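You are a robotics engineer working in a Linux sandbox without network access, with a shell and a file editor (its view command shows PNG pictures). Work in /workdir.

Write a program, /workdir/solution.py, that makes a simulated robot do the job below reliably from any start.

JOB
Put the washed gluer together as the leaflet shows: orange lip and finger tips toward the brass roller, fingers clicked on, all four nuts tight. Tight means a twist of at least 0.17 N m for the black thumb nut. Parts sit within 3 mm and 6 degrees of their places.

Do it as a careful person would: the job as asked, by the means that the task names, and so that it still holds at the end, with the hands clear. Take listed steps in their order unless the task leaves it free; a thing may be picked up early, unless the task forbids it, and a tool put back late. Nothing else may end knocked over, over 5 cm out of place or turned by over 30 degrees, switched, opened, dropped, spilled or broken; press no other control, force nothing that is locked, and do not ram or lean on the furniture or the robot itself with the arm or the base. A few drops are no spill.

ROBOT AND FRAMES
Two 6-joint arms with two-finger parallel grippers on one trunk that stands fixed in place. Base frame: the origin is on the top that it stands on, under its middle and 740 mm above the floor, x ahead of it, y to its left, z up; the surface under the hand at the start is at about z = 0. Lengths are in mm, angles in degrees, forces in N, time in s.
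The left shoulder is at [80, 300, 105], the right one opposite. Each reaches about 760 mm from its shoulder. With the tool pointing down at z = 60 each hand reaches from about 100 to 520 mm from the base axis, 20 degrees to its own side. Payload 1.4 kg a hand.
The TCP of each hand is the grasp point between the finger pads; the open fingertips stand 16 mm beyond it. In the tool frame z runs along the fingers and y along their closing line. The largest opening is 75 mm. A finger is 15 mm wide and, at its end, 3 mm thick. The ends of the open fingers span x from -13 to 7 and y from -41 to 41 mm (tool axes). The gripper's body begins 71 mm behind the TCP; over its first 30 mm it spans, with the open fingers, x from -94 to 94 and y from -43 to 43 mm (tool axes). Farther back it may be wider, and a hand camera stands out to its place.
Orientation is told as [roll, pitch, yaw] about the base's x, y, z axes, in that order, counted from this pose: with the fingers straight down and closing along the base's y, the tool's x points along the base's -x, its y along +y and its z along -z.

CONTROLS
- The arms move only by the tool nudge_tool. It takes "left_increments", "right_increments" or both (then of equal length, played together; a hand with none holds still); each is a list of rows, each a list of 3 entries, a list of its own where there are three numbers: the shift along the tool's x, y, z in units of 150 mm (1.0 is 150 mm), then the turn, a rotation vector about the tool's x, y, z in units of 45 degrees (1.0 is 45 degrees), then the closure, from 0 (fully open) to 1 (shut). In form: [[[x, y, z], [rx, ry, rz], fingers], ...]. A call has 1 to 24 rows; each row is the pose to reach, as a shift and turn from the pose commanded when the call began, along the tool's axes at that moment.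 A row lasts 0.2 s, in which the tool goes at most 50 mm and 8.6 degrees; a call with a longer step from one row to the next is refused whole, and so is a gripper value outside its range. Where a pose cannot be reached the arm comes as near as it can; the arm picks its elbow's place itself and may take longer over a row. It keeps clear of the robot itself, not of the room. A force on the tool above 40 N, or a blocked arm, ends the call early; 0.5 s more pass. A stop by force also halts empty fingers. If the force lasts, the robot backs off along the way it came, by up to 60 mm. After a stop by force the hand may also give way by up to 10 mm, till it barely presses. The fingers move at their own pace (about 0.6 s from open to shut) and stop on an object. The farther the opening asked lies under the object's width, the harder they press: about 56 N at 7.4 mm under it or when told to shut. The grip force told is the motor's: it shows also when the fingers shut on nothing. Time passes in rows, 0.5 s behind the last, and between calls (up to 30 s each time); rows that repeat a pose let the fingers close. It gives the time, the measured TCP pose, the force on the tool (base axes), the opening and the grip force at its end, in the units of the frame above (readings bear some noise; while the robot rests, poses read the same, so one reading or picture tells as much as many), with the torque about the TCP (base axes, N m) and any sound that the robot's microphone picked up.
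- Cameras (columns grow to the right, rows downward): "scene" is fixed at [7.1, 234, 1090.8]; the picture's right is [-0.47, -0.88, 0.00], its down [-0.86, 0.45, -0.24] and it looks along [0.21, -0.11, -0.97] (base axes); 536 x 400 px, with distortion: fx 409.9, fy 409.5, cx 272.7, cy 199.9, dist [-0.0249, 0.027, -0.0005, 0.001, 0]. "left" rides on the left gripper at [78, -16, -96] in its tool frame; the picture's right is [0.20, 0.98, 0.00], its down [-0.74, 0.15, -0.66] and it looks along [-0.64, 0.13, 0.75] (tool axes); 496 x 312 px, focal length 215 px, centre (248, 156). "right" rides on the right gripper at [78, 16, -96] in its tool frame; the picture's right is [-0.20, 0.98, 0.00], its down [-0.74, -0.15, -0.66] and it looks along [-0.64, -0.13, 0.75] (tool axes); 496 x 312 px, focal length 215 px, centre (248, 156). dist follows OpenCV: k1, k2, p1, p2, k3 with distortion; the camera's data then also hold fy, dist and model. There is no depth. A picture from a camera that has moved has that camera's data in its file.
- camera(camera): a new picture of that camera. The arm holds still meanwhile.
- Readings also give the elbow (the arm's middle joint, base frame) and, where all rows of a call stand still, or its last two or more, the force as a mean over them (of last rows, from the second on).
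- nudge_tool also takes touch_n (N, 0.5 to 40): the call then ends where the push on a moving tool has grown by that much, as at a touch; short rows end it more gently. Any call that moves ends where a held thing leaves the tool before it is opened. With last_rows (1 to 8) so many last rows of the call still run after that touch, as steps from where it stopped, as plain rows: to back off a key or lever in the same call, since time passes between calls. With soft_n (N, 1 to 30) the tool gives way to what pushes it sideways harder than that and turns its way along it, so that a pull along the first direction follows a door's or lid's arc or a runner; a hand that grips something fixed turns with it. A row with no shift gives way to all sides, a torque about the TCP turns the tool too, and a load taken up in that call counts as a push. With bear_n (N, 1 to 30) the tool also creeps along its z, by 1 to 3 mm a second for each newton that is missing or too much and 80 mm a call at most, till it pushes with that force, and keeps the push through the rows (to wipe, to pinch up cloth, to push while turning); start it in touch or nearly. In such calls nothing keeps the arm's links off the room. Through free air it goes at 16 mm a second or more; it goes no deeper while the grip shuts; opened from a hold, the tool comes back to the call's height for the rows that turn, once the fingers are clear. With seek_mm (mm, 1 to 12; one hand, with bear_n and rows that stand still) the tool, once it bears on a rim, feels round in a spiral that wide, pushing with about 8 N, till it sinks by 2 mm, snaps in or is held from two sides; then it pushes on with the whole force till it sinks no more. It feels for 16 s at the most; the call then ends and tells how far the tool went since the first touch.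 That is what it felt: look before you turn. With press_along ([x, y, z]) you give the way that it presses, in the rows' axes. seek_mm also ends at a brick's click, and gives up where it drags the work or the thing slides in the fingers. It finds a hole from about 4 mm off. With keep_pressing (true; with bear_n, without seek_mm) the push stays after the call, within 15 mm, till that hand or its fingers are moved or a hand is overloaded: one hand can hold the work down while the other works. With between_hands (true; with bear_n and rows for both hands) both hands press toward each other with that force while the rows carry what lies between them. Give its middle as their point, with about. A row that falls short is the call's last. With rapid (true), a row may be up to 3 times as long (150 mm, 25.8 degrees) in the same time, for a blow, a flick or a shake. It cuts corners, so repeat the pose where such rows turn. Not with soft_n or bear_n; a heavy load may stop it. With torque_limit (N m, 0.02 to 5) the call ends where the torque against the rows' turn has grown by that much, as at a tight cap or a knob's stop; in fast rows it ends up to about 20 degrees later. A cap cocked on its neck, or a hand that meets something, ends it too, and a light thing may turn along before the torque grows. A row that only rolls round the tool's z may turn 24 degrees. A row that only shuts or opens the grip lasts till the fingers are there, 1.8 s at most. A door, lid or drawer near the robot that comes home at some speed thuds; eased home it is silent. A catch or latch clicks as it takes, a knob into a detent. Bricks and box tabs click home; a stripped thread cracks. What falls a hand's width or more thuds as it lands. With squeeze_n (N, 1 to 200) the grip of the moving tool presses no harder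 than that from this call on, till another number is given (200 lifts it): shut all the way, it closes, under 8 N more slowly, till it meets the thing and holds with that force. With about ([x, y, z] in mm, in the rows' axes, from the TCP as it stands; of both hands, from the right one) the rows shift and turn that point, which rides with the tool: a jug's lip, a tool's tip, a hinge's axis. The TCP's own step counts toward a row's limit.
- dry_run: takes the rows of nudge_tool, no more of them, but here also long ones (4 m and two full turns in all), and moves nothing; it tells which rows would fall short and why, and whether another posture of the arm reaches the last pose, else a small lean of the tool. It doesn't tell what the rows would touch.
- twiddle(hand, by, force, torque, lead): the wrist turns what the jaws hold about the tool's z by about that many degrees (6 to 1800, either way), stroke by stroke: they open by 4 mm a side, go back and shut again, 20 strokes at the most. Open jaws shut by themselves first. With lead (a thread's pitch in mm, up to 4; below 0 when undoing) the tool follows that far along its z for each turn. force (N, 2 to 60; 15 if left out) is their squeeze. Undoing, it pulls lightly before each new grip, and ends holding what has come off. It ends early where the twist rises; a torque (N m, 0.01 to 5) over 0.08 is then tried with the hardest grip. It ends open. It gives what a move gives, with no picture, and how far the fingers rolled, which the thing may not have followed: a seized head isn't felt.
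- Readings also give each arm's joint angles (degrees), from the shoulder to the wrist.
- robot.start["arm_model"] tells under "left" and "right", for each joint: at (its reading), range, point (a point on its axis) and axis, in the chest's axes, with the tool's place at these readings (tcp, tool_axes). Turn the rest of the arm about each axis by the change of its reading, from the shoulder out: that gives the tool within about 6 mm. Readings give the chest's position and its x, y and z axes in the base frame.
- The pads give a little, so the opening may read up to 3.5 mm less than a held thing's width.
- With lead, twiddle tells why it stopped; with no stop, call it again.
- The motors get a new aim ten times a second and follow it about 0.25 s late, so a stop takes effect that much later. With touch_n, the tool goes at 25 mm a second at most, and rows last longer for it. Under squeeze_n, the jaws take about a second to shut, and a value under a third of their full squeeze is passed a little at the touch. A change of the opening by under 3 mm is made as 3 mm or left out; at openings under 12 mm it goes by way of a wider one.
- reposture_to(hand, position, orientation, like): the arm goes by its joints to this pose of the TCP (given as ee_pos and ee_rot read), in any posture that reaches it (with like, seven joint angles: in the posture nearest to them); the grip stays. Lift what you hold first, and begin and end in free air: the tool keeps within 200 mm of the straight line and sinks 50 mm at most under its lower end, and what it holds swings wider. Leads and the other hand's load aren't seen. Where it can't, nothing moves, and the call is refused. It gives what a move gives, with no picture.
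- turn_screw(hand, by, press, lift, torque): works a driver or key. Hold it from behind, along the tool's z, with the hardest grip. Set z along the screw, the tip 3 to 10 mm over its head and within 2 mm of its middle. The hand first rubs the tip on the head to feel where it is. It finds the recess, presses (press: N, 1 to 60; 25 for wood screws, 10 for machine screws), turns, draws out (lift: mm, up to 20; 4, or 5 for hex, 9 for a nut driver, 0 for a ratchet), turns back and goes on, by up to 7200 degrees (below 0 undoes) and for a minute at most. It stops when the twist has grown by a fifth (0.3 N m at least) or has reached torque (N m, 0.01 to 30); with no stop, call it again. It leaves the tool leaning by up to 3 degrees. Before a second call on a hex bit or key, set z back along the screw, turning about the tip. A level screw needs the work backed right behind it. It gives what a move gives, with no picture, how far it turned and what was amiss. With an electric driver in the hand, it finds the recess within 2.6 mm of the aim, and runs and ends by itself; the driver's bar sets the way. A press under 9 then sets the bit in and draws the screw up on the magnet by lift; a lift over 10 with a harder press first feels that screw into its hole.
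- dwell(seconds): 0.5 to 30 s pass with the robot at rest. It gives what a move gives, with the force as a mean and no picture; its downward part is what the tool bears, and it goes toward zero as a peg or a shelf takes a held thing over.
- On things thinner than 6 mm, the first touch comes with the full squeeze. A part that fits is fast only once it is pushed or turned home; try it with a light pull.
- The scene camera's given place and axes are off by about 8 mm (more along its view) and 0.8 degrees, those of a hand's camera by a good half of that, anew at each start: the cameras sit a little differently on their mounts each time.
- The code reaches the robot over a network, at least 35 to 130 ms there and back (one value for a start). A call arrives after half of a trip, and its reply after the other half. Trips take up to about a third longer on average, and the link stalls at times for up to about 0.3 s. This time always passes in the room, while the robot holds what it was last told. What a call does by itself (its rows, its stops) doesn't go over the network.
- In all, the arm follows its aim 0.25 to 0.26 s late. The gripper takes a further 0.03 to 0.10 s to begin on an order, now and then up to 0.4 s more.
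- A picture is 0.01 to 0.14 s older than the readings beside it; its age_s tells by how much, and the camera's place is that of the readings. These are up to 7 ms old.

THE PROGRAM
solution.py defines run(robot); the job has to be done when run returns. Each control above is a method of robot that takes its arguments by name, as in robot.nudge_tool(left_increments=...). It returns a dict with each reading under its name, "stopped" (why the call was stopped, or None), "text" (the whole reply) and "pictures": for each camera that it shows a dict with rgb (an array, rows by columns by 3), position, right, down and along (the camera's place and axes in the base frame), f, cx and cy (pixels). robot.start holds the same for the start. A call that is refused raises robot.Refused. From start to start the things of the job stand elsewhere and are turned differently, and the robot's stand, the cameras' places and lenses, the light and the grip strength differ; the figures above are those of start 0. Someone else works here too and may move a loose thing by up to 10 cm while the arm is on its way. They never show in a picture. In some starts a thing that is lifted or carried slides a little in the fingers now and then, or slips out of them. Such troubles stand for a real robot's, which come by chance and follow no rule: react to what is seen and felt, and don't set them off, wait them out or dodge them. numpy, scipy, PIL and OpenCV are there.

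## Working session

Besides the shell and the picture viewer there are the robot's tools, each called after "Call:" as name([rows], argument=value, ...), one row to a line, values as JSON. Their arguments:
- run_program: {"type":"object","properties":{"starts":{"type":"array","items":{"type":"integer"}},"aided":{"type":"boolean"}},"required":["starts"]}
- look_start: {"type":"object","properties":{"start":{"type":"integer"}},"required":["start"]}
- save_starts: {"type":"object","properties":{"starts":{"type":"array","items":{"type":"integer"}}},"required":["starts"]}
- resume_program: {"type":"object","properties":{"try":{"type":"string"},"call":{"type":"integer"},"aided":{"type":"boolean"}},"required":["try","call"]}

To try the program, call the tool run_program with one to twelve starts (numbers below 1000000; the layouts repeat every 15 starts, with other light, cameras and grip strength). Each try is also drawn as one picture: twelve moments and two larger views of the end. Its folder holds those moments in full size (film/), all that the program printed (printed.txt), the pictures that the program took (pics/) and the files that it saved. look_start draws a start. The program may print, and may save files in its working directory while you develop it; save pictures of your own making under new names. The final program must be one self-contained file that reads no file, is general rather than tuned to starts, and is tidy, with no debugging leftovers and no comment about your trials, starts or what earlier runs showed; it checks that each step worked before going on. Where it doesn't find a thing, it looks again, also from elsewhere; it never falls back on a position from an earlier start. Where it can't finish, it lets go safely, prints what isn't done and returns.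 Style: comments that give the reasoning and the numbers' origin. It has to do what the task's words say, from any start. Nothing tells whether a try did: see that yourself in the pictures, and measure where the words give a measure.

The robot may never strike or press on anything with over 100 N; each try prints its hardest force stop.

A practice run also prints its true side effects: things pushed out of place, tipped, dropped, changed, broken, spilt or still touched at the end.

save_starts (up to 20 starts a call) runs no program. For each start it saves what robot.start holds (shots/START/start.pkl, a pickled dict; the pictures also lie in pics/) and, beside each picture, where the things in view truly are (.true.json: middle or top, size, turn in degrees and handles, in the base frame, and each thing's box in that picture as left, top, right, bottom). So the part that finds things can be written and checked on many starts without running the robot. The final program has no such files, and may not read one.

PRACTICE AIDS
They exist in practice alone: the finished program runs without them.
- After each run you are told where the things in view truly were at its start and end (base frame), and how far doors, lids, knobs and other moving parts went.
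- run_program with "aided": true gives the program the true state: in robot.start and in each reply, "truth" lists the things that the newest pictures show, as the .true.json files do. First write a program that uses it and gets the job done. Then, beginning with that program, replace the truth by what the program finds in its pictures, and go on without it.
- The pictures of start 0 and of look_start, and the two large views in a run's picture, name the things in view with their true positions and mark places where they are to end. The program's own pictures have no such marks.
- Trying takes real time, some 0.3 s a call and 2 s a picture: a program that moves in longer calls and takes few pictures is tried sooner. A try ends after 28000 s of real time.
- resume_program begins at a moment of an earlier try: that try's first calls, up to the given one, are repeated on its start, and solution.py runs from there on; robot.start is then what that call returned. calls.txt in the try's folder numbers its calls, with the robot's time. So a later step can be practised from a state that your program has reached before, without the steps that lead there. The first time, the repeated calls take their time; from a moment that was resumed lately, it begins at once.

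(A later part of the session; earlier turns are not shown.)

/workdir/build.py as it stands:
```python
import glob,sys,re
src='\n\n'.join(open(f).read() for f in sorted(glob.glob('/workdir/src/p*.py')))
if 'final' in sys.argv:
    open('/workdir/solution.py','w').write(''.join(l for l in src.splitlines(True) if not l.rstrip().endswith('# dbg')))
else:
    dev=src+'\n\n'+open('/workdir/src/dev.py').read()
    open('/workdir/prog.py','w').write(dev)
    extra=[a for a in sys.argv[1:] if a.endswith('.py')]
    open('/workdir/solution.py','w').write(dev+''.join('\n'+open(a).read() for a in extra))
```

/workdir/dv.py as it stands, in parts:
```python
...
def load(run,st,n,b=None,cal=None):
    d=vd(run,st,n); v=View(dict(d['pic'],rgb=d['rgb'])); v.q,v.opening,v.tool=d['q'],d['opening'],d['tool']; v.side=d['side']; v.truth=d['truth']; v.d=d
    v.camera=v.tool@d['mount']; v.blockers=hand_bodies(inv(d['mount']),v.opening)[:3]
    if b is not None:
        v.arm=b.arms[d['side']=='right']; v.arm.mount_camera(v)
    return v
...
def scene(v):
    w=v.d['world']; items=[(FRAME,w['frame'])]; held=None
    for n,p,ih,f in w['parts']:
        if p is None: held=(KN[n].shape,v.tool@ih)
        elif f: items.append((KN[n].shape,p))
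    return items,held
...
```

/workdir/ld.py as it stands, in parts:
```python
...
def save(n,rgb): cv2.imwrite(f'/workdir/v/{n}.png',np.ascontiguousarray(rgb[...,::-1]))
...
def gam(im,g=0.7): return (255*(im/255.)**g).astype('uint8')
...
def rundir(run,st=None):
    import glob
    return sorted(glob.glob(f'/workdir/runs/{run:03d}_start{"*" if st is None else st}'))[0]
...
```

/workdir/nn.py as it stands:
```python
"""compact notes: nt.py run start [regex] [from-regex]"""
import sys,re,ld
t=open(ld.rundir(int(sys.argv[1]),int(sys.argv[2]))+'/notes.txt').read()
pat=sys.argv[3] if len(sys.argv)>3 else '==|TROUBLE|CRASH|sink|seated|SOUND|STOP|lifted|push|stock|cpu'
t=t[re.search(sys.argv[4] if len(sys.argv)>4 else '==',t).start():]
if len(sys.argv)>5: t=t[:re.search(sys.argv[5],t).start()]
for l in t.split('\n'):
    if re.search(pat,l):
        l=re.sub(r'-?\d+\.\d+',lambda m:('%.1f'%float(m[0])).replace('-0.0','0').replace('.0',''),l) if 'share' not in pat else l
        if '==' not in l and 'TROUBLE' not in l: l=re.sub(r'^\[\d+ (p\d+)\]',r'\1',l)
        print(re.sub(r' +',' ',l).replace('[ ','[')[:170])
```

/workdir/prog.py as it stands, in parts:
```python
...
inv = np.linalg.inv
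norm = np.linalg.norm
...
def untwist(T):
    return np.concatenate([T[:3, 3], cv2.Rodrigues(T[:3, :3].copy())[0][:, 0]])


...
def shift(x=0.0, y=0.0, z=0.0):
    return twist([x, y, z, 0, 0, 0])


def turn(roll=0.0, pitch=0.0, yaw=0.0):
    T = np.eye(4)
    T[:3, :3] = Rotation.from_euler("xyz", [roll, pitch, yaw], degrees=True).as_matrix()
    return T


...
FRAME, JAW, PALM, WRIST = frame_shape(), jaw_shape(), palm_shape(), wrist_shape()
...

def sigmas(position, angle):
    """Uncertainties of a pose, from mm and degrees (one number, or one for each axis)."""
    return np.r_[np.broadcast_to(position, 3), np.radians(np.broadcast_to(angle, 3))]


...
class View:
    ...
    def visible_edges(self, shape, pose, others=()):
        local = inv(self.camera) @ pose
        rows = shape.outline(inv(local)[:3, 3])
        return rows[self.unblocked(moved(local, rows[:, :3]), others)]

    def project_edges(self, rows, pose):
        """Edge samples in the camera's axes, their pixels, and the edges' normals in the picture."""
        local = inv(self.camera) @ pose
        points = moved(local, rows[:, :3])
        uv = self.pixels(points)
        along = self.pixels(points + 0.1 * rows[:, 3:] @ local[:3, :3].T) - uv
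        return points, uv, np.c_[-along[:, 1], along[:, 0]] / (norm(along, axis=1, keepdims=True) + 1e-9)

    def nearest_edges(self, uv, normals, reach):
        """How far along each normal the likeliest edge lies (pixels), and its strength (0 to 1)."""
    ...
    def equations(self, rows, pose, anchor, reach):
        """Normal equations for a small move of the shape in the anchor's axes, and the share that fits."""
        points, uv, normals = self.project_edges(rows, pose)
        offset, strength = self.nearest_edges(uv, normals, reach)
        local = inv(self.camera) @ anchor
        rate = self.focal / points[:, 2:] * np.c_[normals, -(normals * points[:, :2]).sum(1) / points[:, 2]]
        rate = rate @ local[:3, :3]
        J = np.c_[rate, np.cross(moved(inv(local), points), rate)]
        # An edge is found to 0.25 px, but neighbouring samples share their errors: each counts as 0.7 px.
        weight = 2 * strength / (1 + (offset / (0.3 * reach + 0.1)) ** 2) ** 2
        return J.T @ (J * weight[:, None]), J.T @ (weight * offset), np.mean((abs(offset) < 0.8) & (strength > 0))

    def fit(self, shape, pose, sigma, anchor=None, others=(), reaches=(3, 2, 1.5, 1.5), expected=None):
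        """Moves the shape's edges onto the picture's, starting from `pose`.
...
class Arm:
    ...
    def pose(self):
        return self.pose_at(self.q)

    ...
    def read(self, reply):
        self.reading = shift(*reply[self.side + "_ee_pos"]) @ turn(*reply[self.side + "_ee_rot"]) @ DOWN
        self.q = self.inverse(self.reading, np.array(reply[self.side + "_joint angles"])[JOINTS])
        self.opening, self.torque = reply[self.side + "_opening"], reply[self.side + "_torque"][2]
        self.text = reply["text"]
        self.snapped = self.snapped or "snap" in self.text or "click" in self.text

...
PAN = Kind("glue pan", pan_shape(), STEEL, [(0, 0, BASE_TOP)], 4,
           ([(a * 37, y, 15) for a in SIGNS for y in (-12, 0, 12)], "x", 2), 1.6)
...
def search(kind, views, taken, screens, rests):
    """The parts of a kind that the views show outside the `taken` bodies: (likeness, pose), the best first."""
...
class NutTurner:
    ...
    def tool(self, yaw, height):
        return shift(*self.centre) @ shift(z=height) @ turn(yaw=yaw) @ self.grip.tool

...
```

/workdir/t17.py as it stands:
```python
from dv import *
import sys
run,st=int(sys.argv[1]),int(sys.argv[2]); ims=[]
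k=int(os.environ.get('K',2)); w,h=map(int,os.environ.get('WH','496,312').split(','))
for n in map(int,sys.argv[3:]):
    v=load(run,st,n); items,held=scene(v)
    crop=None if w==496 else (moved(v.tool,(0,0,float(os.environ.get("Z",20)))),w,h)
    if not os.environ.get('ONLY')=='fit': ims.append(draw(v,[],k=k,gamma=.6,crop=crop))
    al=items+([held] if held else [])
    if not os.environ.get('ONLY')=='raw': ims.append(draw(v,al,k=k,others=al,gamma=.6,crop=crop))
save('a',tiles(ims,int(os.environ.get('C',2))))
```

```bash
cd /workdir && python3 ss.py 21 31 34 35 | cut -c1-220; F=glue python3 ss.py 21 32
```

```text
--- 31
p26 glue pan l0 f78 s0.4 in95:0.2
p33 bronze be l7 f80 s-0.5 in87:0.2
p40 bronze be l-7 relay
p44 bronze be r14 f88 s0.6 in85:-0.0
p51 brass rol l7 f85 s0.7 in90:-0.6
p59 wiper bar r14 f82 s-0.0 in98:-1.3
p66 peg bar r21 f47 WIDE59(1,1) WIDE50(0,1) s13.0 SLID(4,3,-4) | the way is out of reach
p74 peg bar r21 | the held thing left the tool
p81 peg bar r21 f49 WIDE62(-0,2) WIDE43(-5,10) s0.6 in91:-0.6
p88 brass fin r21 f58 WIDE38(95,-18) WIDE37(57,-16) WIDE34(80,-23) s5.7 F1.6 s0.7 P13+ in85:0.6
p96 brass fin r0 relay
p100 brass fin l7 f69 s1.1 P19+ in92:0.0
p107 brass fin r28 relay
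p111 brass fin l7 f87 s0.9 P13+ in88:0.4
p118 nylon bea r0 relay
p122 nylon bea l7 f84 s0.8 in91:0.1
p129 nylon bea r14 | it is not where it was
p135 nylon bea r14 f82 SLID(-3,-2,-0) s-0.8 in82:-0.3
p143 black rol l7 f91 s-0.4 in79:-0.5
p150 red cap l7 f88 s0.3 in88:-0.1
p156 red cap r14 | the pose is out of reach
p158 red cap r21 | there is no free way
p158 red cap r14 f80 s-1.1 in87:-0.1
p165 thumb nut l7 f82 s6.2 in94:7.0
p171 turn nut l7 f86 in95:6.2 idle6/160 14x[32 56] in96:0.6
p173 thumb nut l7 f91 s6.5 in89:6.7
p179 turn nut l0 f86 in93:6.2 idle4/170 13x[20 14 21 37 61] in96:0.4
p181 thumb nut r14 f78 s5.2 in95:6.1
p187 turn nut r21 f65 WIDE65(-1,0) in76:7.7 idle10/120 19x[26 14 6 19 27 39 64] in92:0.2
p189 thumb nut r14 f86 s4.9 in98:5.6
p195 turn nut r14 f79 in90:6.0 idle7/130 17x[28 44 51] in92:0.1
p197 feed plat r14 f88 s-1.7 in84:-0.2
--- 34
p33 glue pan l0 f59 s0.6 WIDE52(1,-4) in80:0.7
p40 bronze be l7 f80 s-0.4 in91:0.7
p47 bronze be l14 f78 s-1.4 in95:-0.1
p55 brass rol l7 f84 s-0.3 in94:-0.1
p62 wiper bar r7 f86 s8.7 SLID(-1,1,6) s18.8 s18.8 s18.5 s0.2 in90:-1.3
p74 peg bar r21 f52 WIDE39(-5,2) WIDE65(0,2) s0.3 WIDE53(2,1) in87:2.2
p81 brass fin r14 f70 s1.3 P19+ in86:0.1
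p88 brass fin r-14 relay
p92 brass fin l7 f65 s6.0 F2.3 s1.2 P22+ WIDE21(80,29) in84:-0.2
p99 brass fin l14 relay
p103 brass fin l7 f53 s-1.5 P31- s-0.1 P31- s-0.5 P31- s0.2 P31- s-0.5 P31- s0.0 P31- s0.2 P31- s-0.6 P31- s0.7 P31- WIDE28(90,4) s-0.4 P31- WIDE29(80,-1) WIDE28(63,4) | the hand is held up | in recovery the hand is held
--- 35
p33 glue pan l0 f61 WIDE48(2,-2) WIDE55(2,-2) s1.2 in79:-0.1
p40 bronze be l7 f85 s-0.5 in89:-0.7
p47 bronze be l0 relay
p51 bronze be r7 f88 s-1.5 in86:-0.5
p58 brass rol l7 f61 WIDE82(2,-1) WIDE88(2,-2) s-0.5 in90:-0.2
p66 wiper bar r14 f90 s0.6 in92:-0.9
p73 peg bar r21 f70 SLID(-0,5,1) s10.9 SLID(1,-3,3) s-1.5 in74:0.4
p82 brass fin r14 f78 SLID(0,3,-2) | it is out of reach
p87 brass fin r14 f36 SLID(-0,3,-2) s3.5 P31- WIDE33(75,-13) | the frame is not where it was
p95 brass fin r21 f71 SLID(0,3,-2) s4.5 F5.1 s4.9 s4.8 F5.3 s4.8 s4.8 F5.4 s5.2 s4.5 F0.6 P22+ in90:0.3
p105 brass fin r7 relay
p109 brass fin l7 | it is not where it was
p115 brass fin l-21 relay
p119 brass fin l7 f64 WIDE37(98,7) s1.9 P16+ in95:-0.0
p126 brass fin r-14 relay SLID(0,3,-0)
p130 brass fin l7 f89 s0.9 P16+ in85:0.3
p137 nylon bea r0 relay
p141 nylon bea l7 f87 s0.0 in88:-0.6
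p148 nylon bea r7 f70 s-1.3 in85:-0.4
p155 black rol l7 f92 s-0.3 in84:0.6
p163 red cap l7 f87 s0.9 in88:-0.1
p169 red cap r14 f79 s-0.0 in81:-0.4
p175 thumb nut l7 f83 s5.5 in96:6.2
p181 turn nut l7 f89 in96:6.3 idle5/170 | it is not on its stud in95:0.2
p183 thumb nut l7 f76 in97:0.4 in96:-0.1 | the hand is held up | in recovery the force on the tool passed its limi | in recovery the force on the tool passed its limi | in recovery the held thing left the tool
p204 thumb nut l7 f11 s-4.6 in36:24.1 WIDE40(10,35) | the frame is not where it was
p230 thumb nut l7 f23 WIDE84(-1,48) in95:1.1 | the hand is held up
p250 thumb nut l7 f66 in91:0.2 in81:0.5 | the hand is held up | in recovery the held thing left the tool
p271 thumb nut l7 | the hand is held up
p291 thumb nut l7 f17 WIDE35(81,23) | the frame is not where it was
p315 thumb nut l7 f20 WIDE30(52,18) | the frame is not where it was
p339 thumb nut l7 f15 WIDE33(88,24) | the frame is not where it was
p363 thumb nut l7 f15 WIDE34(90,19) | the frame is not where it was
p387 thumb nut l7 f23 WIDE32(75,35) | the frame is not where it was
--- 32
p32 glue pan l0 f70 s0.6 in65:0.1
```

```bash
cd /workdir && ls runs/021_start35 runs/022* | head -40; python3 nn.py 21 35 'stroke|idle|go|fitted|TROUB' '== turn nut' | head -30; grep -n "" runs/021_start35/calls.txt | sed -n '1,3p;1500,1504p' | cut -c1-400; cat e5.py
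```

```text
runs/021_start35:
calls.txt
film
film.png
notes.txt
pics
printed.txt
solution.py
state
views

runs/022_start33:
calls.txt
film
film.png
notes.txt
pics
printed.txt
replies.txt
solution.py
p181 go 1 [0.2 0.7 -0.3] 0 [0.1 0 0 0 0 0]
p182 fitted 1 130 6.3
p182 go 2 [-0.3 -0.4 1.2] -0.1 [0.1 0 -0.1 0 0 0.1]
p182 idle 0.1 170
p182 stroke 30 5.5 5 4 2
p182 stroke 30 5.1 1 4 8
p182 stroke 30 4.6 7 1 6
p182 stroke 30 4.1 6 3 2
p182 stroke 30 3.6 6 6 1
p182 stroke 30 3.2 3 2 10
p182 stroke 30 2.7 6 7 -8
p182 stroke 30 2.2 2 1 3
p182 stroke 30 1.7 6 6 -3
p182 stroke 30 1.3 6 5 8
p182 stroke 30 0.8 2 2 3
p182 stroke 30 0.3 6 5 -2
p182 stroke 30 0 2 24
[1064 p182] TROUBLE it is not on its stud
p183 fitted 0.9 128 0.2
p184 fitted 1 129 0.4
p184 go 4 [-0.5 1.4 4. ] -2 [0.4 0.5 -0.5 -0.3 -0.6 0.4]
p185 fitted 1 129 -0.1
p185 go 4 [0.2 0.1 -27.2] 2.5 [0.3 0.4 -0.4 1.2 1.5 0.2]
[1085 p185] TROUBLE the hand is held up
[1088 p185] TROUBLE in recovery stopped in row 10 (left hand): the force on the tool passed its limit at 46 N (the readings are from after the stop); the commanded pose i
[1091 p185] TROUBLE in recovery stopped in row 14 (left hand): the force on the tool passed its limit at 40 N (the readings are from after the stop); the commanded pose i
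[1094 p185] TROUBLE in recovery stopped in row 11 (left hand): the held thing left the tool; the commanded pose is now the measured one
p205 go 1 [0.2 0.3 -0.7 ] 0.2 [0 0 0 0 0 -0. ]
p206 go 1 [-0.1 0.5 -0.6] 0.2 [0 0 0 0 0 0]
p207 go 0 [0.2 -0.5 -0.8] 0.2 [0 -0.1 0 0 0 0]
1:1 1.4 s nudge_tool
2:2 2.2 s reposture_to
3:3 3.7 s nudge_tool
1500:1500 2435.1 s nudge_tool
1501:1501 2435.2 s camera
1502:1502 2436.9 s nudge_tool
1503:1503 2438.0 s dry_run
1504:1504 2443.4 s nudge_tool
@guarded
def run(robot):
    j = Job(robot); b = j.bench; arm = b.arms[0]
    d = pickle.load(open('/workdir/runs/021_start33/state/05.pkl', 'rb'))
    arm.set_errors(d['arms'][0]['errors']); b.frame = d['frame']
    arm.follow(arm.eased(arm.goal, arm.lifted(arm.goal, 70))); arm.renew_aim()
    nut = Part(NUT, None); nut.seat = NUT.seats[0]
    for first, last, z in ((94, -76, 20), (80, -60, 20)):
        t = NutTurner(j.handler, nut, Grip(arm, NUT, (0, 0, 3.5), 0, 0), [first, last]); t.height = z
        b.travel(arm, arm.needs(t.tool(first, 22))); arm.renew_aim(); arm.go(t.tool(first, z))
        for k in range(6):
            arm.set_grip(0, 30)
            for y in np.linspace(first, last, 4)[1:]: t.swing(y, 1.5)
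            a = arm.lag; q = arm.q
            arm.follow([arm.q]); arm.set_grip(33); t.swing(first)
            note('X', a, arm.lag, arm.q - arm.goal, q.round())
```

```bash
cd /workdir && for s in 31 32 33 34 35; do echo "-- $s"; python3 nn.py 21 $s '==|end first|sink' '== brass roller' '== brass finger' | sed 's/\[[0-9]* p/p/; s/ True.*//' | cut -c1-130; done
```

```text
-- 31
== brass roller ('left', (0, 0, -12), 0, 7)
p58 end first -1 -0.2,2.9,13.8,3.5 -1.4,-0.9,10.3,3.7 -0.7,-0.6,6.4,0.9 -0.1,0.7,6.6,0.9
p58 sink -0.2,0.4,0.7
p59] == wiper bar ('right', (0, 0, 9), 0, 14)
p65 end first -1 0.3,1.7,14.4,3.2 0.7,0,14.5,3.7 0.1,0.5,12.8,1.2 -0.6,0.7,11.9,0.8
p65 sink -0.6,0.5,4.9 -1,1.2,0
p66] == peg bar ('right', (0, -20, 3), 0, 21)
p72 end first -1 2.1,6.1,21.7,4.4 2.4,3.3,21.2,4.8 0.8,4,23.8,2.3 1.7,5.5,22.9,2.1
p72 sink 2,5.3,22.8 0.9,3.6,18.4 0.7,2.4,13.3 1.7,2,13.5 0.6,2.6,13.8 1.4,1.6,13
p74] == peg bar ('right', (0, -35, 3), 0, 21)
p81] == peg bar ('right', (0, -20, 3), 0, 21)
p87 end first -1 0.3,2.5,16,3.4 1,1,16.3,4 0.9,2.1,14.5,0.9 0.5,2.6,14.2,0.8
p87 sink -0.2,2.6,13 0.4,0.5,1.7 0.1,1.9,1.2 0.2,1.4,0.6
-- 32
== brass roller ('left', (0, 0, -12), 0, 7)
p60 end first -1 -0.4,2.9,10.9,3.6 -1,-2.8,8.4,3.4 0,-1.7,5.5,0.2 0.3,-0.1,5.4,0.2
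p60 sink 0,0.5,0.1
p61] == wiper bar ('right', (0, 0, 9), 0, 7)
p68 end first -1 -0.4,2.3,12.9,3 0.4,-0.4,13.5,3.5 -0.2,-0.2,12,0.9 -0.1,0.8,12.4,0.6
p68 sink -0.5,0.6,3.9 -0.3,0.6,-0.8
p69] == peg bar ('right', (0, 20, 3), 180, 21)
p75 end first 1 -0.1,-3,16.5,-3.5 -0.6,0.2,15.8,-4 -0.1,-0.7,13.5,-0.7 0.2,-1.2,13.4,-0.5
p75 sink 0,-0.9,6.3 0.2,-1.1,1.5 -1,-0.3,1 -0.8,0.1,0.2
-- 33
== brass roller ('left', (0, 0, -12), 0, 7)
p59 end first -1 -0.6,3,12.6,3.8 -0.6,-2.7,9.7,3.4 -0.9,-1.7,6.6,1 0,0,6.2,0.8
p59 sink -0.4,-0.1,3.7 -1.5,-0.8,1.7 -0.6,-0.1,1.7
p60] == wiper bar ('right', (0, 0, 9), 0, 7)
p67 end first -1 -0.4,2.7,20.1,3.6 -0.1,-2.6,19.5,3.7 -0.5,-3,14.9,0.4 -0.7,-1.7,14.6,0
p67 sink -0.6,-1.3,14.1 0.2,-2,12.5 0.6,-1.8,10.6
p69 end first -1 -1,3.4,21,3.5 -0.1,-1.1,22.1,4.4 -0.2,-2.2,17.2,0.9 -0.7,-1.5,17.1,0.5
p69 sink -0.7,-1.5,17 0.3,-2.5,16 0.2,-2.3,14.4
p71 end first -1 -0.6,3.6,21.3,3.8 0.1,-0.5,21.8,4.2 -1,-1.5,18.1,1.3 -0.7,-0.2,18.2,1.1
p71 sink -0.4,-0.2,18 0.7,-0.9,16.8 0.5,-1,15.4
p72 end first -1 -0.1,3.1,22.7,3.9 0.1,-0.7,21.9,4.1 -0.6,-1.6,11.6,0.3 -0.6,1,11.6,0.4
p72 sink -0.4,1.2,8.9 -0.7,2.3,7.8 -0.3,2.1,7.4
p74 end first -1 0.4,2.7,16.7,3.5 1,0.7,15.9,3.9 -0.7,1.2,13.5,0.8 -0.8,1.8,12.9,0.8
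p74 sink -0.5,1.2,6.3 -1.1,1.4,0
p75] == peg bar ('right', (0, -35, 3), 0, 14)
p81 end first -1 0.1,3.6,14.9,3.4 1.1,0,14.6,3.6 0.2,0.8,13.9,1.2 -0.6,1.5,12.9,0.8
p81 sink -0.8,1.6,9.1 0.1,0.7,0.9
-- 34
== brass roller ('left', (0, 0, -12), 0, 7)
p61 end first -1 -1,3.4,11.4,3.6 -0.9,-2.1,10,3.3 -0.4,-2,5.2,0.2 0.7,0.9,4.9,0.2
p61 sink -0.3,0.2,-0.3
p62] == wiper bar ('right', (0, 0, 9), 0, 7)
p68 end first -1 0,3.8,19.6,3.8 -0.7,-2.4,18.9,3.9 -1.7,-1.1,18.3,1.4 -1.7,-0.7,15.2,0.7
p68 sink -1.6,-0.5,15.4 -0.1,-1.5,12.2 -1,-0.6,8.7
p70 end first -1 -0.2,3.2,21.6,3.6 0.3,1.7,22.7,4.4 -1.3,-0.8,18.5,1.2 -1.3,0.9,18.4,1
p70 sink -1.1,0.8,18.4 -0.4,-0.1,18.2 -1.4,1.1,18.8
p71 end first -1 -0.8,3.4,23.2,3.8 0.9,0.8,24,4.5 -1.1,-0.6,19.4,1 -1,1,19.2,0.9
p71 sink -0.9,1,18.9 -1.5,0.9,19.4 -2,1.1,18.8
p72 end first -1 -0.3,3.8,22.5,3.7 0.3,0.5,22.7,4.2 -0.4,-1.5,18.5,0.9 -0.5,0.4,18.7,0.8
p72 sink -0.3,0.4,19 0.2,-0.3,19 -1.6,0.4,18.5
p73 end first -1 -0.4,3.4,17.3,3.5 0.6,0.8,14.9,3.8 -0.9,1.1,12,1 -1.1,1.8,11.8,0.7
p73 sink -0.5,1.6,4.8 -0.2,1.8,0.2
p74] == peg bar ('right', (0, -20, 3), 0, 21)
p80 end first -1 0.3,3.8,17,3.6 1.2,0.6,16,3.6 -0.2,1.3,14.8,0.8 -0.7,2.2,14.4,0.6
p80 sink 0,2.5,12 1.2,0.4,2.5 0.2,2.3,1.2 0.6,2,0.3
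-- 35
== brass roller ('left', (0, 0, -12), 0, 7)
p65 end first -1 0.6,4,12.8,3.6 -0.7,-0.8,9.9,3.5 -0.1,0.2,7.4,1 -0.2,0.8,6,0.8
p65 sink -0.2,0.5,1.4 -0.7,-0.2,-0.5
p66] == wiper bar ('right', (0, 0, 9), 0, 14)
p72 end first -1 0,2.7,17.7,3.6 0.9,0.4,15.1,3.7 -0.3,1.1,16.6,1.4 -0.3,1.8,16.7,1.3
p72 sink 0.2,1.8,16.6 0.3,1.9,13.3 2.1,0.1,1.5 2.1,0.5,0.6
p73] == peg bar ('right', (0, -20, 3), 0, 21)
p79 end first -1 0.6,3.8,19.8,3.4 1.8,0.8,20.9,3.9 0.7,-1.7,15.3,0.7 0.3,-0.8,15,0.5
p79 sink 0.5,-0.7,14.8 0.7,-1.3,13.1 0.8,-1.6,10.9
p81 end first -1 0.4,3.7,16.6,3.6 1.5,0.7,14.7,3.8 0.6,1.2,14.3,1.3 0.2,2,13.8,0.9
p81 sink 0.8,1.9,8.2 0.5,2,3 0.8,2.1,1.1 2,0.3,-1.5
```

```bash
cd /workdir && export OMP_NUM_THREADS=1 OPENBLAS_NUM_THREADS=1; python3 build.py && python3 nn.py 21 34 'held|line up|frame|lying|closed|lifted' '== wiper' '== peg' | cut -c1-100 | head -40; K=2 ONLY=fit C=1 python3 t17.py 21 34 68 70
```

```text
p63 lying 0.9 0.9 243 [2.4 2.9 -0.2 0 0.1 -0.3]
p64 lying 0.8 0.8 238 [1.4 0 -0.2 -0.1 0 -0.2]
p64 closed 15.5 [-1 -0.3 0.8] 50.7
p64 lifted 1.2 15.5
p65 held SLID 71/87 [1.5 -0.2 1.3 -0.4 -1.7 -0.7]
p66 held 86/91 [0.2 0 0 0 0.2 -0.3]
p66 frame 0.9 340 [-0.3 0.6 0.3 0 -0.1 -0.2]
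p67 held SLID 83/96 [-0.2 -0.3 0.8 0.2 -0.2 0.1]
p67 frame 0.9 268 [0.7 0.1 0 0 -0.3 -0.2 ]
p67 line up [-0.3 2 1.5 0.1 -0.1 -0.5]
p68 held 99/92 [0 0 0 0 0 0]
p68 frame 0.9 271 [0.6 -0.5 -1.7 0.1 -0.2 0.3 ]
p68 line up [0 0 -0.1 -0.2 -0.1 0.3]
p69 held SLID 36/94 [-0.7 -0.2 0.5 -0.8 5.6 0.5]
p69 frame 0.9 270 [0.6 0.2 -0.7 0 0 0.2]
p69 line up [-0.5 -0.8 -2 -5.8 1.1 0.3]
p70 held 94/94 [-0.1 -0.1 -0.1 -0.2 0.3 0.3]
p70 frame 0.9 286 [-0.8 0.1 -1.2 0.1 -0.3 0]
p70 line up [-0.7 -2 -0.5 -0.6 0.5 -0.2 ]
p71 held 91/94 [0.1 -0.1 0 -0.1 0.5 0.6]
p71 frame 0.9 279 [-0.4 -0.7 -0.7 0.1 -0.2 0.2]
p71 line up [-0.6 -0.9 1.2 -0.2 0 -0.1]
p72 held 91/96 [0.1 -0.1 -0.1 -0.1 0.9 0.6]
p72 frame 0.9 279 [-0.5 -0.4 -0.9 0.2 -0.1 0.1]
p72 line up [0 -0.6 -0.1 -0.6 0.1 0.1]
p73 held 90/95 [0.2 -0.1 0 -0.1 0.8 0.6]
p73 frame 0.9 276 [-0.3 -0.6 -0.7 0.1 -0.1 0.1]
p73 line up [0 0.2 0.3 0 -0.2 0.2]
p74 frame 0.9 308 [-0.5 -0.5 0.3 0 -0.3 -0.1]
```

View /workdir/v/a.png

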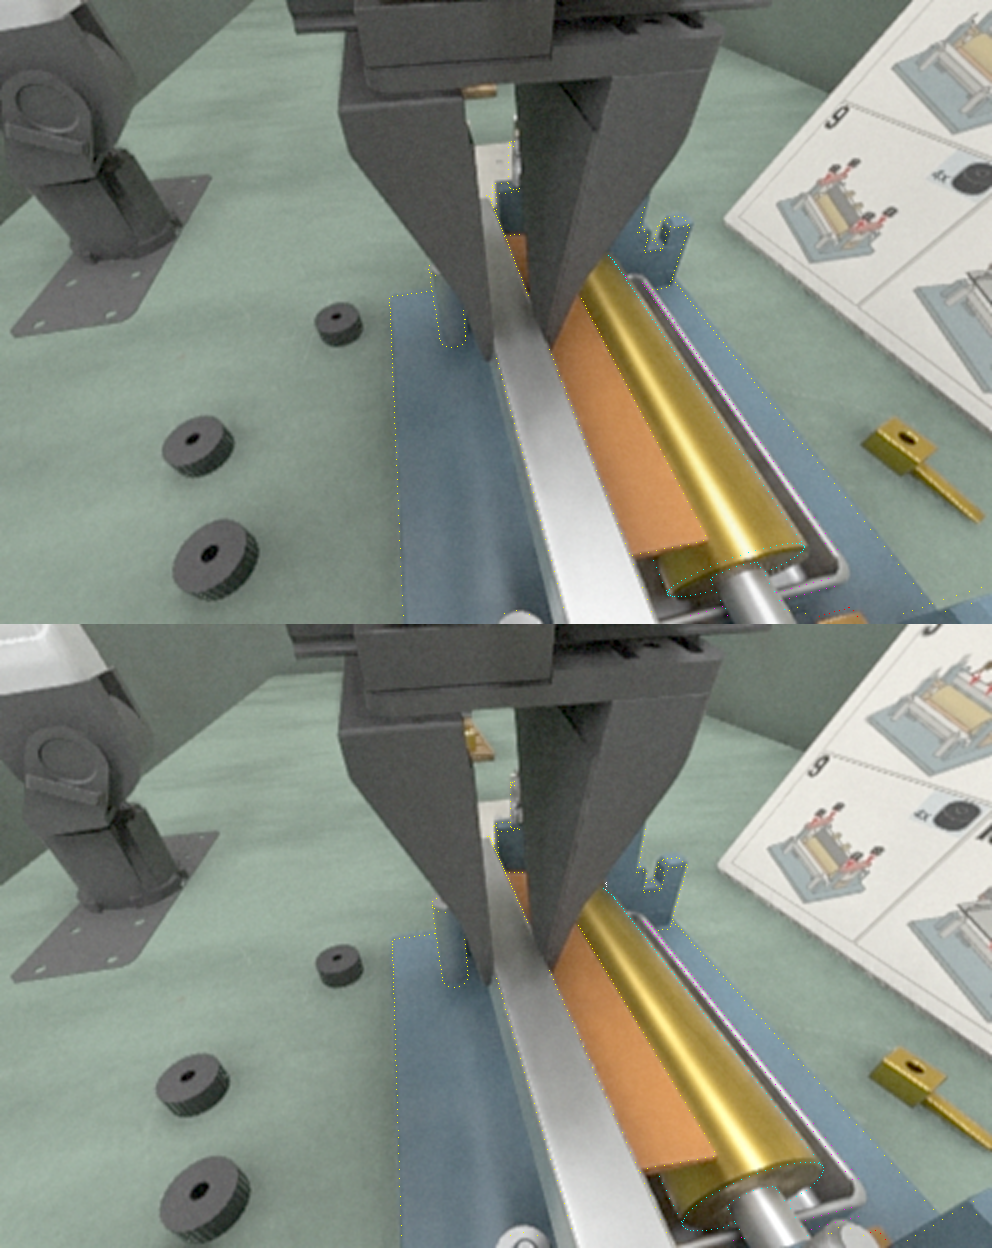

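```bash
cd /workdir && export OMP_NUM_THREADS=1 OPENBLAS_NUM_THREADS=1; cat > t32.py <<'E'
from dv import *
import re
for st in range(30,36):
    t=open(ld.rundir(21,st)+'/notes.txt').read()
    n=int(re.search(r'p(\d+)\] +fitted',t)[1])
    v=load(21,st,n); F=v.d['world']['frame']
    f=v.fit(FRAME,F,sigmas(1.5,.3),v.tool,[(PAN.shape,F@PAN.seats[0])],(4,3,2,1.5,1.5))
    T=f.pose@PAN.seats[0]; out=[]
    for h in (np.eye(4),shift(1,0,1.8)@turn(pitch=-2.7),shift(-1,0,1.8)@turn(pitch=2.7),shift(0,1.2,1.8)@turn(roll=1.4),shift(0,-1.2,1.8)@turn(roll=-1.4),shift(z=3.6)):
        g=v.fit(PAN.shape,T@h,sigmas((1,1,1.5),(1,2,.7)),others=[(FRAME,f.pose)])
        out.append((g.share,g.count,untwist(inv(T)@g.pose)*U))
    print(st,n,'%.2f'%f.share)
    for s,c,x in sorted(out,key=lambda o:-o[0])[:3]: print('   %.2f'%s,c,x.round(1))
E
python3 t32.py
```

```text
30 33 0.69
   0.86 236 [ 0.1  1.1  0.9  1.9  1.1 -0.2]
   0.75 239 [-0.9 -0.2  1.5 -0.2  2.9 -0.6]
   0.69 236 [-0.  -0.   2.9 -0.2  0.9 -0.4]
31 33 0.84
   0.96 215 [-0.9  0.9  0.8  1.3  1.  -0.2]
   0.84 214 [-1.8  1.   2.   1.1  2.3 -0.3]
   0.80 215 [-0.1  1.1  2.1  1.4 -1.4 -0. ]
32 39 0.77
   0.78 213 [ 0.1  1.8  1.9  1.5  0.1 -0.2]
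   0.74 212 [-0.7  1.1  0.5  0.7  0.3 -0.5]
   0.68 215 [-0.9 -0.1  2.  -0.2  2.5 -0.1]
33 39 0.75
   0.83 270 [-0.3  0.4  0.4  1.5 -0.1 -0. ]
   0.80 270 [-1.2  0.3  1.9  1.1  2.2 -0.4]
   0.68 270 [ 0.2  0.7  1.3 -0.3 -0.7 -0.4]
34 40 0.59
   0.80 232 [-0.4  0.9  0.9  1.1  0.3  0.1]
   0.80 233 [-0.4  0.8  1.   1.1  0.9 -0.1]
   0.78 238 [-1.3  0.8  2.3  0.7  2.4 -0.2]
35 40 0.75
   0.83 216 [-0.7  1.8  1.7  1.8  1.1 -0.2]
   0.78 216 [-0.   0.6 -0.1  0.5  0.6 -0.2]
   0.67 214 [ 0.9  0.9  1.2  0.6 -1.5  0.1]
```

```bash
cd /workdir && export OMP_NUM_THREADS=1 OPENBLAS_NUM_THREADS=1; cat > t33.py <<'E'
from dv import *
import re
L=[]
for st,end in ((30,40),(31,999),(32,999),(33,160),(34,106),(35,183)):
    t=open(ld.rundir(21,st)+'/notes.txt').read()
    for m in re.finditer(r'p(\d+)\]   frame ([\d.]+) (\d+)',t):
        if int(m[1])<end: L.append((st,int(m[1]),float(m[2]),int(m[3])))
pickle.dump(L,open('t33.pkl','wb'))
s=np.array([l[2] for l in L]); print(len(L),np.percentile(s,(1,5,10,25,50)))
print([l for l in L if l[2]<.66])
def show(st,n):
    v=load(21,st,n); items,held=scene(v); F=items[0][1]; oth=items[1:]+([held] if held else [])
    f=v.fit(FRAME,F,sigmas(1.5,.3),v.tool,oth,(4,3,2,1.5,1.5))
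    rows=v.visible_edges(FRAME,f.pose,oth); p,uv,nm=v.project_edges(rows,f.pose); o,s=v.nearest_edges(uv,nm,1.5)
    im=cv2.resize(ld.gam(v.rgb,.6),None,fx=1.5,fy=1.5,interpolation=cv2.INTER_CUBIC)
    for (x,y),a,b in zip((uv+.5)*1.5,o,s): cv2.circle(im,(int(x),int(y)),1,(0,255,0) if abs(a)<.8 and b>0 else (255,0,0) if b==0 else (255,255,0),-1)
    return np.ascontiguousarray(im[::-1,::-1])
import sys
if len(sys.argv)>1: save('a',tiles([show(*map(int,a.split(':'))) for a in sys.argv[1:]],2))
E
python3 t33.py
```

```text
350 [0.51 0.62 0.7  0.8  0.86]
[(31, 71, 0.47, 310), (31, 72, 0.5, 312), (31, 86, 0.55, 311), (31, 87, 0.49, 312), (31, 92, 0.64, 256), (31, 93, 0.58, 229), (31, 95, 0.59, 231), (31, 188, 0.65, 462), (32, 73, 0.65, 304), (32, 188, 0.59, 27), (33, 81, 0.62, 359), (33, 95, 0.65, 240), (33, 96, 0.61, 237), (33, 97, 0.65, 240), (33, 124, 0.56, 317), (33, 140, 0.62, 200), (33, 155, 0.6, 105), (34, 40, 0.59, 302), (34, 79, 0.52, 297), (34, 80, 0.54, 301), (34, 81, 0.62, 371), (34, 99, 0.65, 234), (35, 38, 0.61, 342), (35, 39, 0.63, 357), (35, 63, 0.64, 271), (35, 64, 0.61, 282), (35, 94, 0.36, 224), (35, 123, 0.64, 280)]
```

```bash
cd /workdir && export OMP_NUM_THREADS=1 OPENBLAS_NUM_THREADS=1; python3 t33.py 31:71 31:93 34:40 35:94 >/dev/null
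```

```text
(no output)
```

View /workdir/v/a.png

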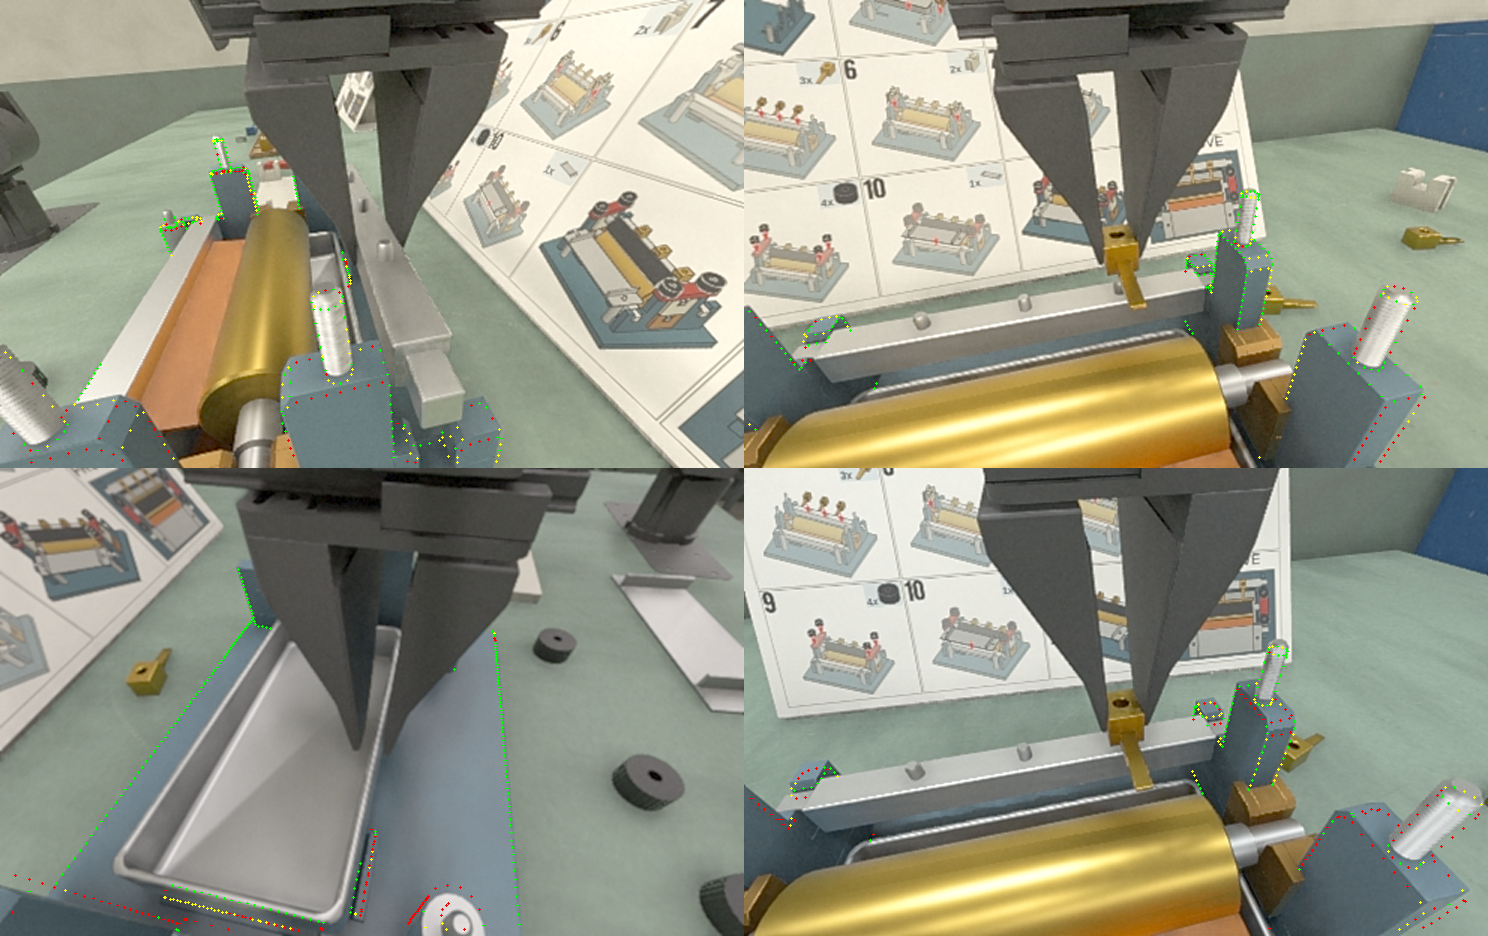

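```bash
cd /workdir && export OMP_NUM_THREADS=1 OPENBLAS_NUM_THREADS=1; python3 - <<'E'
import re
p='src/p2_vision.py'; s=open(p).read()
old='''        offset, strength = self.nearest_edges(uv, normals, reach)
        local = inv(self.camera) @ anchor
        rate = self.focal / points[:, 2:] * np.c_[normals, -(normals * points[:, :2]).sum(1) / points[:, 2]]
'''
new='''        # Close to the camera, half a millimetre makes several pixels; there they count as if seen from farther off.
        depth = np.maximum(points[:, 2:], NEAR)
        offset, strength = self.nearest_edges(uv, normals * depth / points[:, 2:], reach)
        local = inv(self.camera) @ anchor
        rate = self.focal / depth * np.c_[normals, -(normals * points[:, :2]).sum(1) / points[:, 2]]
'''
assert old in s; s=s.replace(old,new)
s=s.replace("def sigmas(","NEAR = 110.0\n\n\ndef sigmas(",1)
open(p,'w').write(s)
E
python3 build.py; cat > t34.py <<'E'
from dv import *
import prog,sys
L=pickle.load(open('t33.pkl','rb')); L=[l for l in L if l[2]<.72]+L[::8]
R={}
for st,n,_,_ in L:
    v=load(21,st,n); items,held=scene(v); F=items[0][1]; oth=items[1:]+([held] if held else [])
    for name,near,sg,re_ in (('old',1,(1.5,.3),(4,3,2,1.5,1.5)),('n90',90,(1.5,.3),(4,3,2,1.5,1.5)),('n110',110,(1.5,.3),(4,3,2,1.5,1.5)),('n110w',110,(2,.5),(6,5,4,3,2,1.5,1.5)),('n130w',130,(2,.5),(6,5,4,3,2,1.5,1.5))):
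        prog.NEAR=near
        f=v.fit(FRAME,F,sigmas(*sg),v.tool,oth,re_)
        R.setdefault(name,[]).append(np.r_[f.share,untwist(inv(v.tool)@f.pose@inv(F)@v.tool)*U])
for k,r in R.items(): r=np.array(r); print(k,np.percentile(r[:,0],(0,2,5,10,25,50)),r[:,1:].std(0))
a,b=np.array(R['old']),np.array(R['n110w'])
for l,x,y in zip(L,a,b):
    if y[0]<.68 or norm(x[1:4]-y[1:4])>1: print(l[:2],x.round(1),y.round(1),'%.2f'%y[0])
E
python3 t34.py
```

```text
old [0.36 0.48 0.53 0.59 0.64 0.7 ] [0.48 0.55 0.57 0.21 0.16 0.15]
n90 [0.38 0.54 0.57 0.6  0.65 0.73] [0.5  0.56 0.6  0.21 0.15 0.15]
n110 [0.39 0.55 0.58 0.62 0.67 0.76] [0.54 0.56 0.62 0.2  0.15 0.15]
n110w [0.61 0.64 0.68 0.69 0.82 0.88] [0.75 0.75 1.13 0.3  0.21 0.16]
n130w [0.61 0.66 0.68 0.72 0.83 0.89] [0.77 0.75 1.11 0.29 0.21 0.15]
(30, 31) [ 0.7 -0.2  0.2  0.1 -0.4 -0.3 -0.1] [ 0.8 -0.9  0.4  1.  -0.5 -0.6 -0.2] 0.82
(31, 71) [ 0.5  0.  -0.5 -0.3 -0.   0.   0.3] [ 0.8 -1.3 -0.4 -1.2  0.2 -0.2  0.1] 0.82
(31, 72) [ 0.5 -0.6 -0.   0.2  0.2 -0.4 -0. ] [ 0.9 -1.4  0.1 -0.6  0.1 -0.3 -0. ] 0.88
(31, 86) [ 0.5 -0.4  0.  -0.   0.1 -0.2  0. ] [ 0.9 -1.7  0.2 -0.5  0.1 -0.3 -0. ] 0.89
(31, 87) [ 0.5 -0.5  0.   0.2  0.2 -0.1 -0. ] [ 0.8 -1.8  0.2 -0.1  0.2  0.  -0.1] 0.77
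(31, 188) [ 0.6  0.   0.2 -0.3 -0.1 -0.3  0. ] [ 0.8 -1.4  0.9 -0.5  0.1 -0.1 -0.1] 0.82
(32, 73) [ 0.7 -1.   0.2  0.4 -0.2 -0.2  0.2] [ 0.9 -1.8  0.5 -0.9  0.1 -0.4 -0. ] 0.87
(32, 188) [ 0.6  0.  -0.1 -0.3  0.  -0.   0. ] [ 0.9 -0.3 -0.2 -1.4  0.3 -0.2  0. ] 0.93
(33, 81) [ 0.6 -0.5 -0.3 -0.6  0.1 -0.4  0.1] [ 0.9 -1.3 -0.2 -1.5  0.3 -0.2 -0.1] 0.89
(33, 95) [ 0.6 -0.5 -0.1 -0.2 -0.   0.  -0.3] [ 0.8 -1.   0.6 -1.   0.2 -0.1  0.1] 0.85
(33, 124) [ 0.6 -0.1  1.   0.2  0.2  0.3  0.3] [ 0.7 -0.2  1.7 -0.8  0.4  0.7  0.5] 0.69
(33, 125) [ 0.7  0.3 -0.6  0.2  0.2  0.  -0.2] [ 0.8  1.4 -0.2 -2.1  0.7  0.1  0. ] 0.84
(33, 155) [ 0.6  0.2 -0.3  0.1  0.  -0.   0.1] [ 0.6  0.2 -0.3  0.2  0.  -0.2  0.2] 0.61
(33, 156) [ 0.7  0.2 -0.1  0.2 -0.  -0.1 -0.1] [ 0.6 -0.1  0.4  2.2  0.5 -0.  -0.1] 0.64
(33, 158) [ 0.7  0.   0.4  0.5 -0.  -0.1 -0.2] [ 0.9 -0.6  0.7  4.4  0.8 -0.2 -0.1] 0.91
(34, 40) [ 0.6 -0.6  0.4  0.  -0.1  0.3 -0.3] [ 0.6 -0.4  0.4  0.  -0.1  0.3 -0.3] 0.61
(34, 79) [ 0.5 -0.2 -0.4 -0.4  0.   0.1  0.1] [ 0.7 -0.7 -0.4 -0.8  0.2  0.1  0. ] 0.67
(34, 80) [ 0.5 -0.4  0.  -0.1  0.1 -0.3  0. ] [ 0.8 -1.6  0.1 -1.   0.5 -0.5 -0.2] 0.83
(34, 81) [ 0.6 -0.2 -0.3  1.5 -0.2 -0.3  0.3] [ 0.7 -0.7 -0.5  2.6 -0.4 -0.8  0.2] 0.74
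(35, 38) [ 0.6 -0.5  0.7  0.7  0.  -0.4 -0.2] [ 0.8 -0.9  1.4  0.1  0.4 -0.2 -0.2] 0.75
(35, 39) [ 0.6 -0.4  0.6 -0.2 -0.3 -0.3 -0.3] [ 0.7 -1.   1.3  1.   0.7 -0.4 -0.3] 0.66
(35, 63) [ 0.6 -0.2  0.  -0.4 -0.7 -0.2 -0.1] [ 0.9 -0.3  1.6 -1.1 -0.2 -0.  -0.2] 0.94
(35, 64) [ 0.6 -0.4  0.9 -0.5 -0.1 -0.2 -0.1] [ 1.  -1.2  1.1 -1.3 -0.2 -0.1 -0.1] 0.97
(35, 65) [ 0.7 -0.5  0.5 -0.7 -0.4 -0.3 -0.2] [ 1.  -0.5  1.3 -1.3 -0.2 -0.1 -0.2] 0.96
(35, 94) [ 0.4 -0.2  0.1  0.1  0.2 -0.   0. ] [ 0.7 -1.3 -0.5 -0.5  0.3 -0.2 -0.1] 0.71
(35, 123) [ 0.6  0.5 -0.6  0.1  0.  -0.1 -0.1] [ 0.9  0.9 -1.3 -0.6 -0.1 -0.2 -0. ] 0.94
(30, 30) [ 0.8 -0.6  0.9  0.8 -0.1 -0.1  0.2] [ 0.9 -1.   0.2  1.4 -0.4 -0.1  0.2] 0.87
(32, 59) [ 0.8 -1.4  0.4 -0.2 -0.4 -0.1 -0.1] [ 1.   0.3  0.5 -1.2 -0.7 -0.2 -0.7] 0.96
(32, 73) [ 0.7 -1.   0.2  0.4 -0.2 -0.2  0.2] [ 0.9 -1.8  0.5 -0.9  0.1 -0.4 -0. ] 0.87
(32, 172) [ 0.8 -0.5 -0.  -0.7 -0.1  0.2 -0.1] [ 0.8 -1.5 -0.   0.3 -0.2  0.2 -0.1] 0.83
(33, 126) [ 0.7 -0.6  0.5 -0.9  0.1 -0.1  0.1] [ 0.9 -0.1  0.6 -3.   0.2 -0.3  0.1] 0.86
(33, 158) [ 0.7  0.   0.4  0.5 -0.  -0.1 -0.2] [ 0.9 -0.6  0.7  4.4  0.8 -0.2 -0.1] 0.91
(35, 37) [ 0.9 -0.2  0.7 -0.3  0.1  0.2 -0.2] [ 0.9 -0.7 -0.6 -0.8 -0.5  0.4 -0.4] 0.93
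```

```bash
cd /workdir && export OMP_NUM_THREADS=1 OPENBLAS_NUM_THREADS=1; cat > t34.py <<'E'
from dv import *
import prog,sys
L=pickle.load(open('t33.pkl','rb')); L=[l for l in L if l[2]<.76]+L[::8]
R={}; W=(6,5,4,3,2,1.5,1.5)
for st,n,_,_ in L:
    v=load(21,st,n); items,held=scene(v); F=items[0][1]; oth=items[1:]+([held] if held else [])
    prog.NEAR=120
    o={}
    o['a']=v.fit(FRAME,F,sigmas(1.5,.3),v.tool,oth,W)
    o['b']=v.fit(FRAME,F,sigmas(2,.5),v.tool,oth,W)
    o['c']=v.fit(FRAME,o['b'].pose,sigmas(1.5,.3),v.tool,oth,(2,1.5,1.5),expected=F)
    o['d']=v.fit(FRAME,F,sigmas(1.5,.3),v.tool,oth,(9,7,5,4,3,2,1.5,1.5))
    fs=[v.fit(FRAME,shift(*v.tool[:3,:3]@d)@F,sigmas(1.5,.3),v.tool,oth,(4,3,2,1.5,1.5),expected=F) for d in np.vstack([np.eye(3),-np.eye(3)])*2]
    o['m']=max(fs+[o['a']],key=lambda f:f.share)
    for k,f in o.items(): R.setdefault(k,[]).append(np.r_[f.share,untwist(inv(v.tool)@f.pose@inv(F)@v.tool)*U])
for k,r in R.items(): r=np.array(r); print(k,np.percentile(r[:,0],(0,2,5,10,25,50)),r[:,1:].std(0),np.percentile(norm(r[:,1:4]-np.array(R['m'])[:,1:4],axis=1),(50,90,100)))
for l,x,y in zip(L,R['d'],R['m']):
    if y[0]<.7 or norm(x[1:4]-y[1:4])>1: print(l,'%.2f %.2f'%(x[0],y[0]),x[1:].round(1),y[1:].round(1))
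E
python3 t34.py
```

```text
a [0.54 0.59 0.68 0.7  0.81 0.87] [0.72 0.76 0.97 0.22 0.15 0.14] [0.05 0.81 3.67]
b [0.58 0.61 0.68 0.69 0.81 0.88] [0.73 0.77 1.14 0.31 0.2  0.19] [0.22 1.22 3.81]
c [0.56 0.62 0.67 0.73 0.82 0.88] [0.73 0.76 1.02 0.25 0.16 0.17] [0.07 0.87 4.09]
d [0.54 0.66 0.69 0.76 0.84 0.89] [0.77 0.8  1.04 0.27 0.14 0.16] [0.07 0.96 4.21]
m [0.68 0.69 0.77 0.79 0.85 0.89] [0.74 0.84 0.97 0.22 0.15 0.12] [0. 0. 0.]
(33, 37, 0.75, 301) 0.76 0.77 [-0.3  0.3  0.7 -0.4 -0.  -0.3] [-0.1  0.3 -0.5  0.3 -0.1 -0.1]
(33, 120, 0.66, 310) 0.69 0.69 [ 0.   0.5  0.2 -0.2  0.1 -0. ] [ 0.   0.5  0.2 -0.2  0.  -0. ]
(33, 124, 0.56, 317) 0.79 0.77 [ 0.9  1.8 -1.6  0.2  0.2  0. ] [-0.   1.4 -0.3 -0.2  0.4 -0.1]
(33, 125, 0.7, 250) 0.85 0.85 [ 1.5 -0.3 -1.6  0.6 -0.1  0. ] [ 1.2 -0.7 -0.1  0.2  0.  -0. ]
(33, 140, 0.62, 200) 0.69 0.69 [ 0.5 -1.  -0.5 -0.2 -0.   0.2] [ 0.5 -1.  -0.5 -0.2 -0.   0.2]
(33, 155, 0.6, 105) 0.60 0.68 [-0.9 -0.3  0.4  0.1  0.1  0.4] [-0.2 -1.3  0.9 -0.  -0.   0.1]
(33, 156, 0.71, 63) 0.77 0.81 [ 0.2 -0.   0.2 -0.  -0.1 -0.1] [-0.1  0.3  2.5  0.6 -0.  -0.1]
(33, 157, 0.73, 55) 0.54 0.78 [-0.1  0.1  0.2  0.  -0.1 -0. ] [-0.4 -0.1  2.1  0.4 -0.1 -0.1]
(34, 81, 0.62, 371) 0.73 0.82 [-0.6 -0.5  2.5 -0.4 -0.7  0.2] [-0.1 -1.  -1.1  0.2 -0.3 -0. ]
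(35, 39, 0.63, 357) 0.75 0.90 [-1.   1.4  2.2  1.2 -0.4 -0.2] [-0.7  1.6 -0.7 -0.2 -0.1  0. ]
(35, 82, 0.73, 344) 0.66 0.87 [-0.4 -0.8  2.8 -1.   0.1  0.9] [-0.  -1.4 -1.4  0.4 -0.2 -0. ]
(33, 140, 0.62, 200) 0.69 0.69 [ 0.5 -1.  -0.5 -0.2 -0.   0.2] [ 0.5 -1.  -0.5 -0.2 -0.   0.2]
(35, 160, 0.92, 150) 0.93 0.93 [-0.5  1.6 -0.9  0.1 -0.1 -0.3] [-1.1  1.5 -0.1  0.2 -0.1 -0.3]
```

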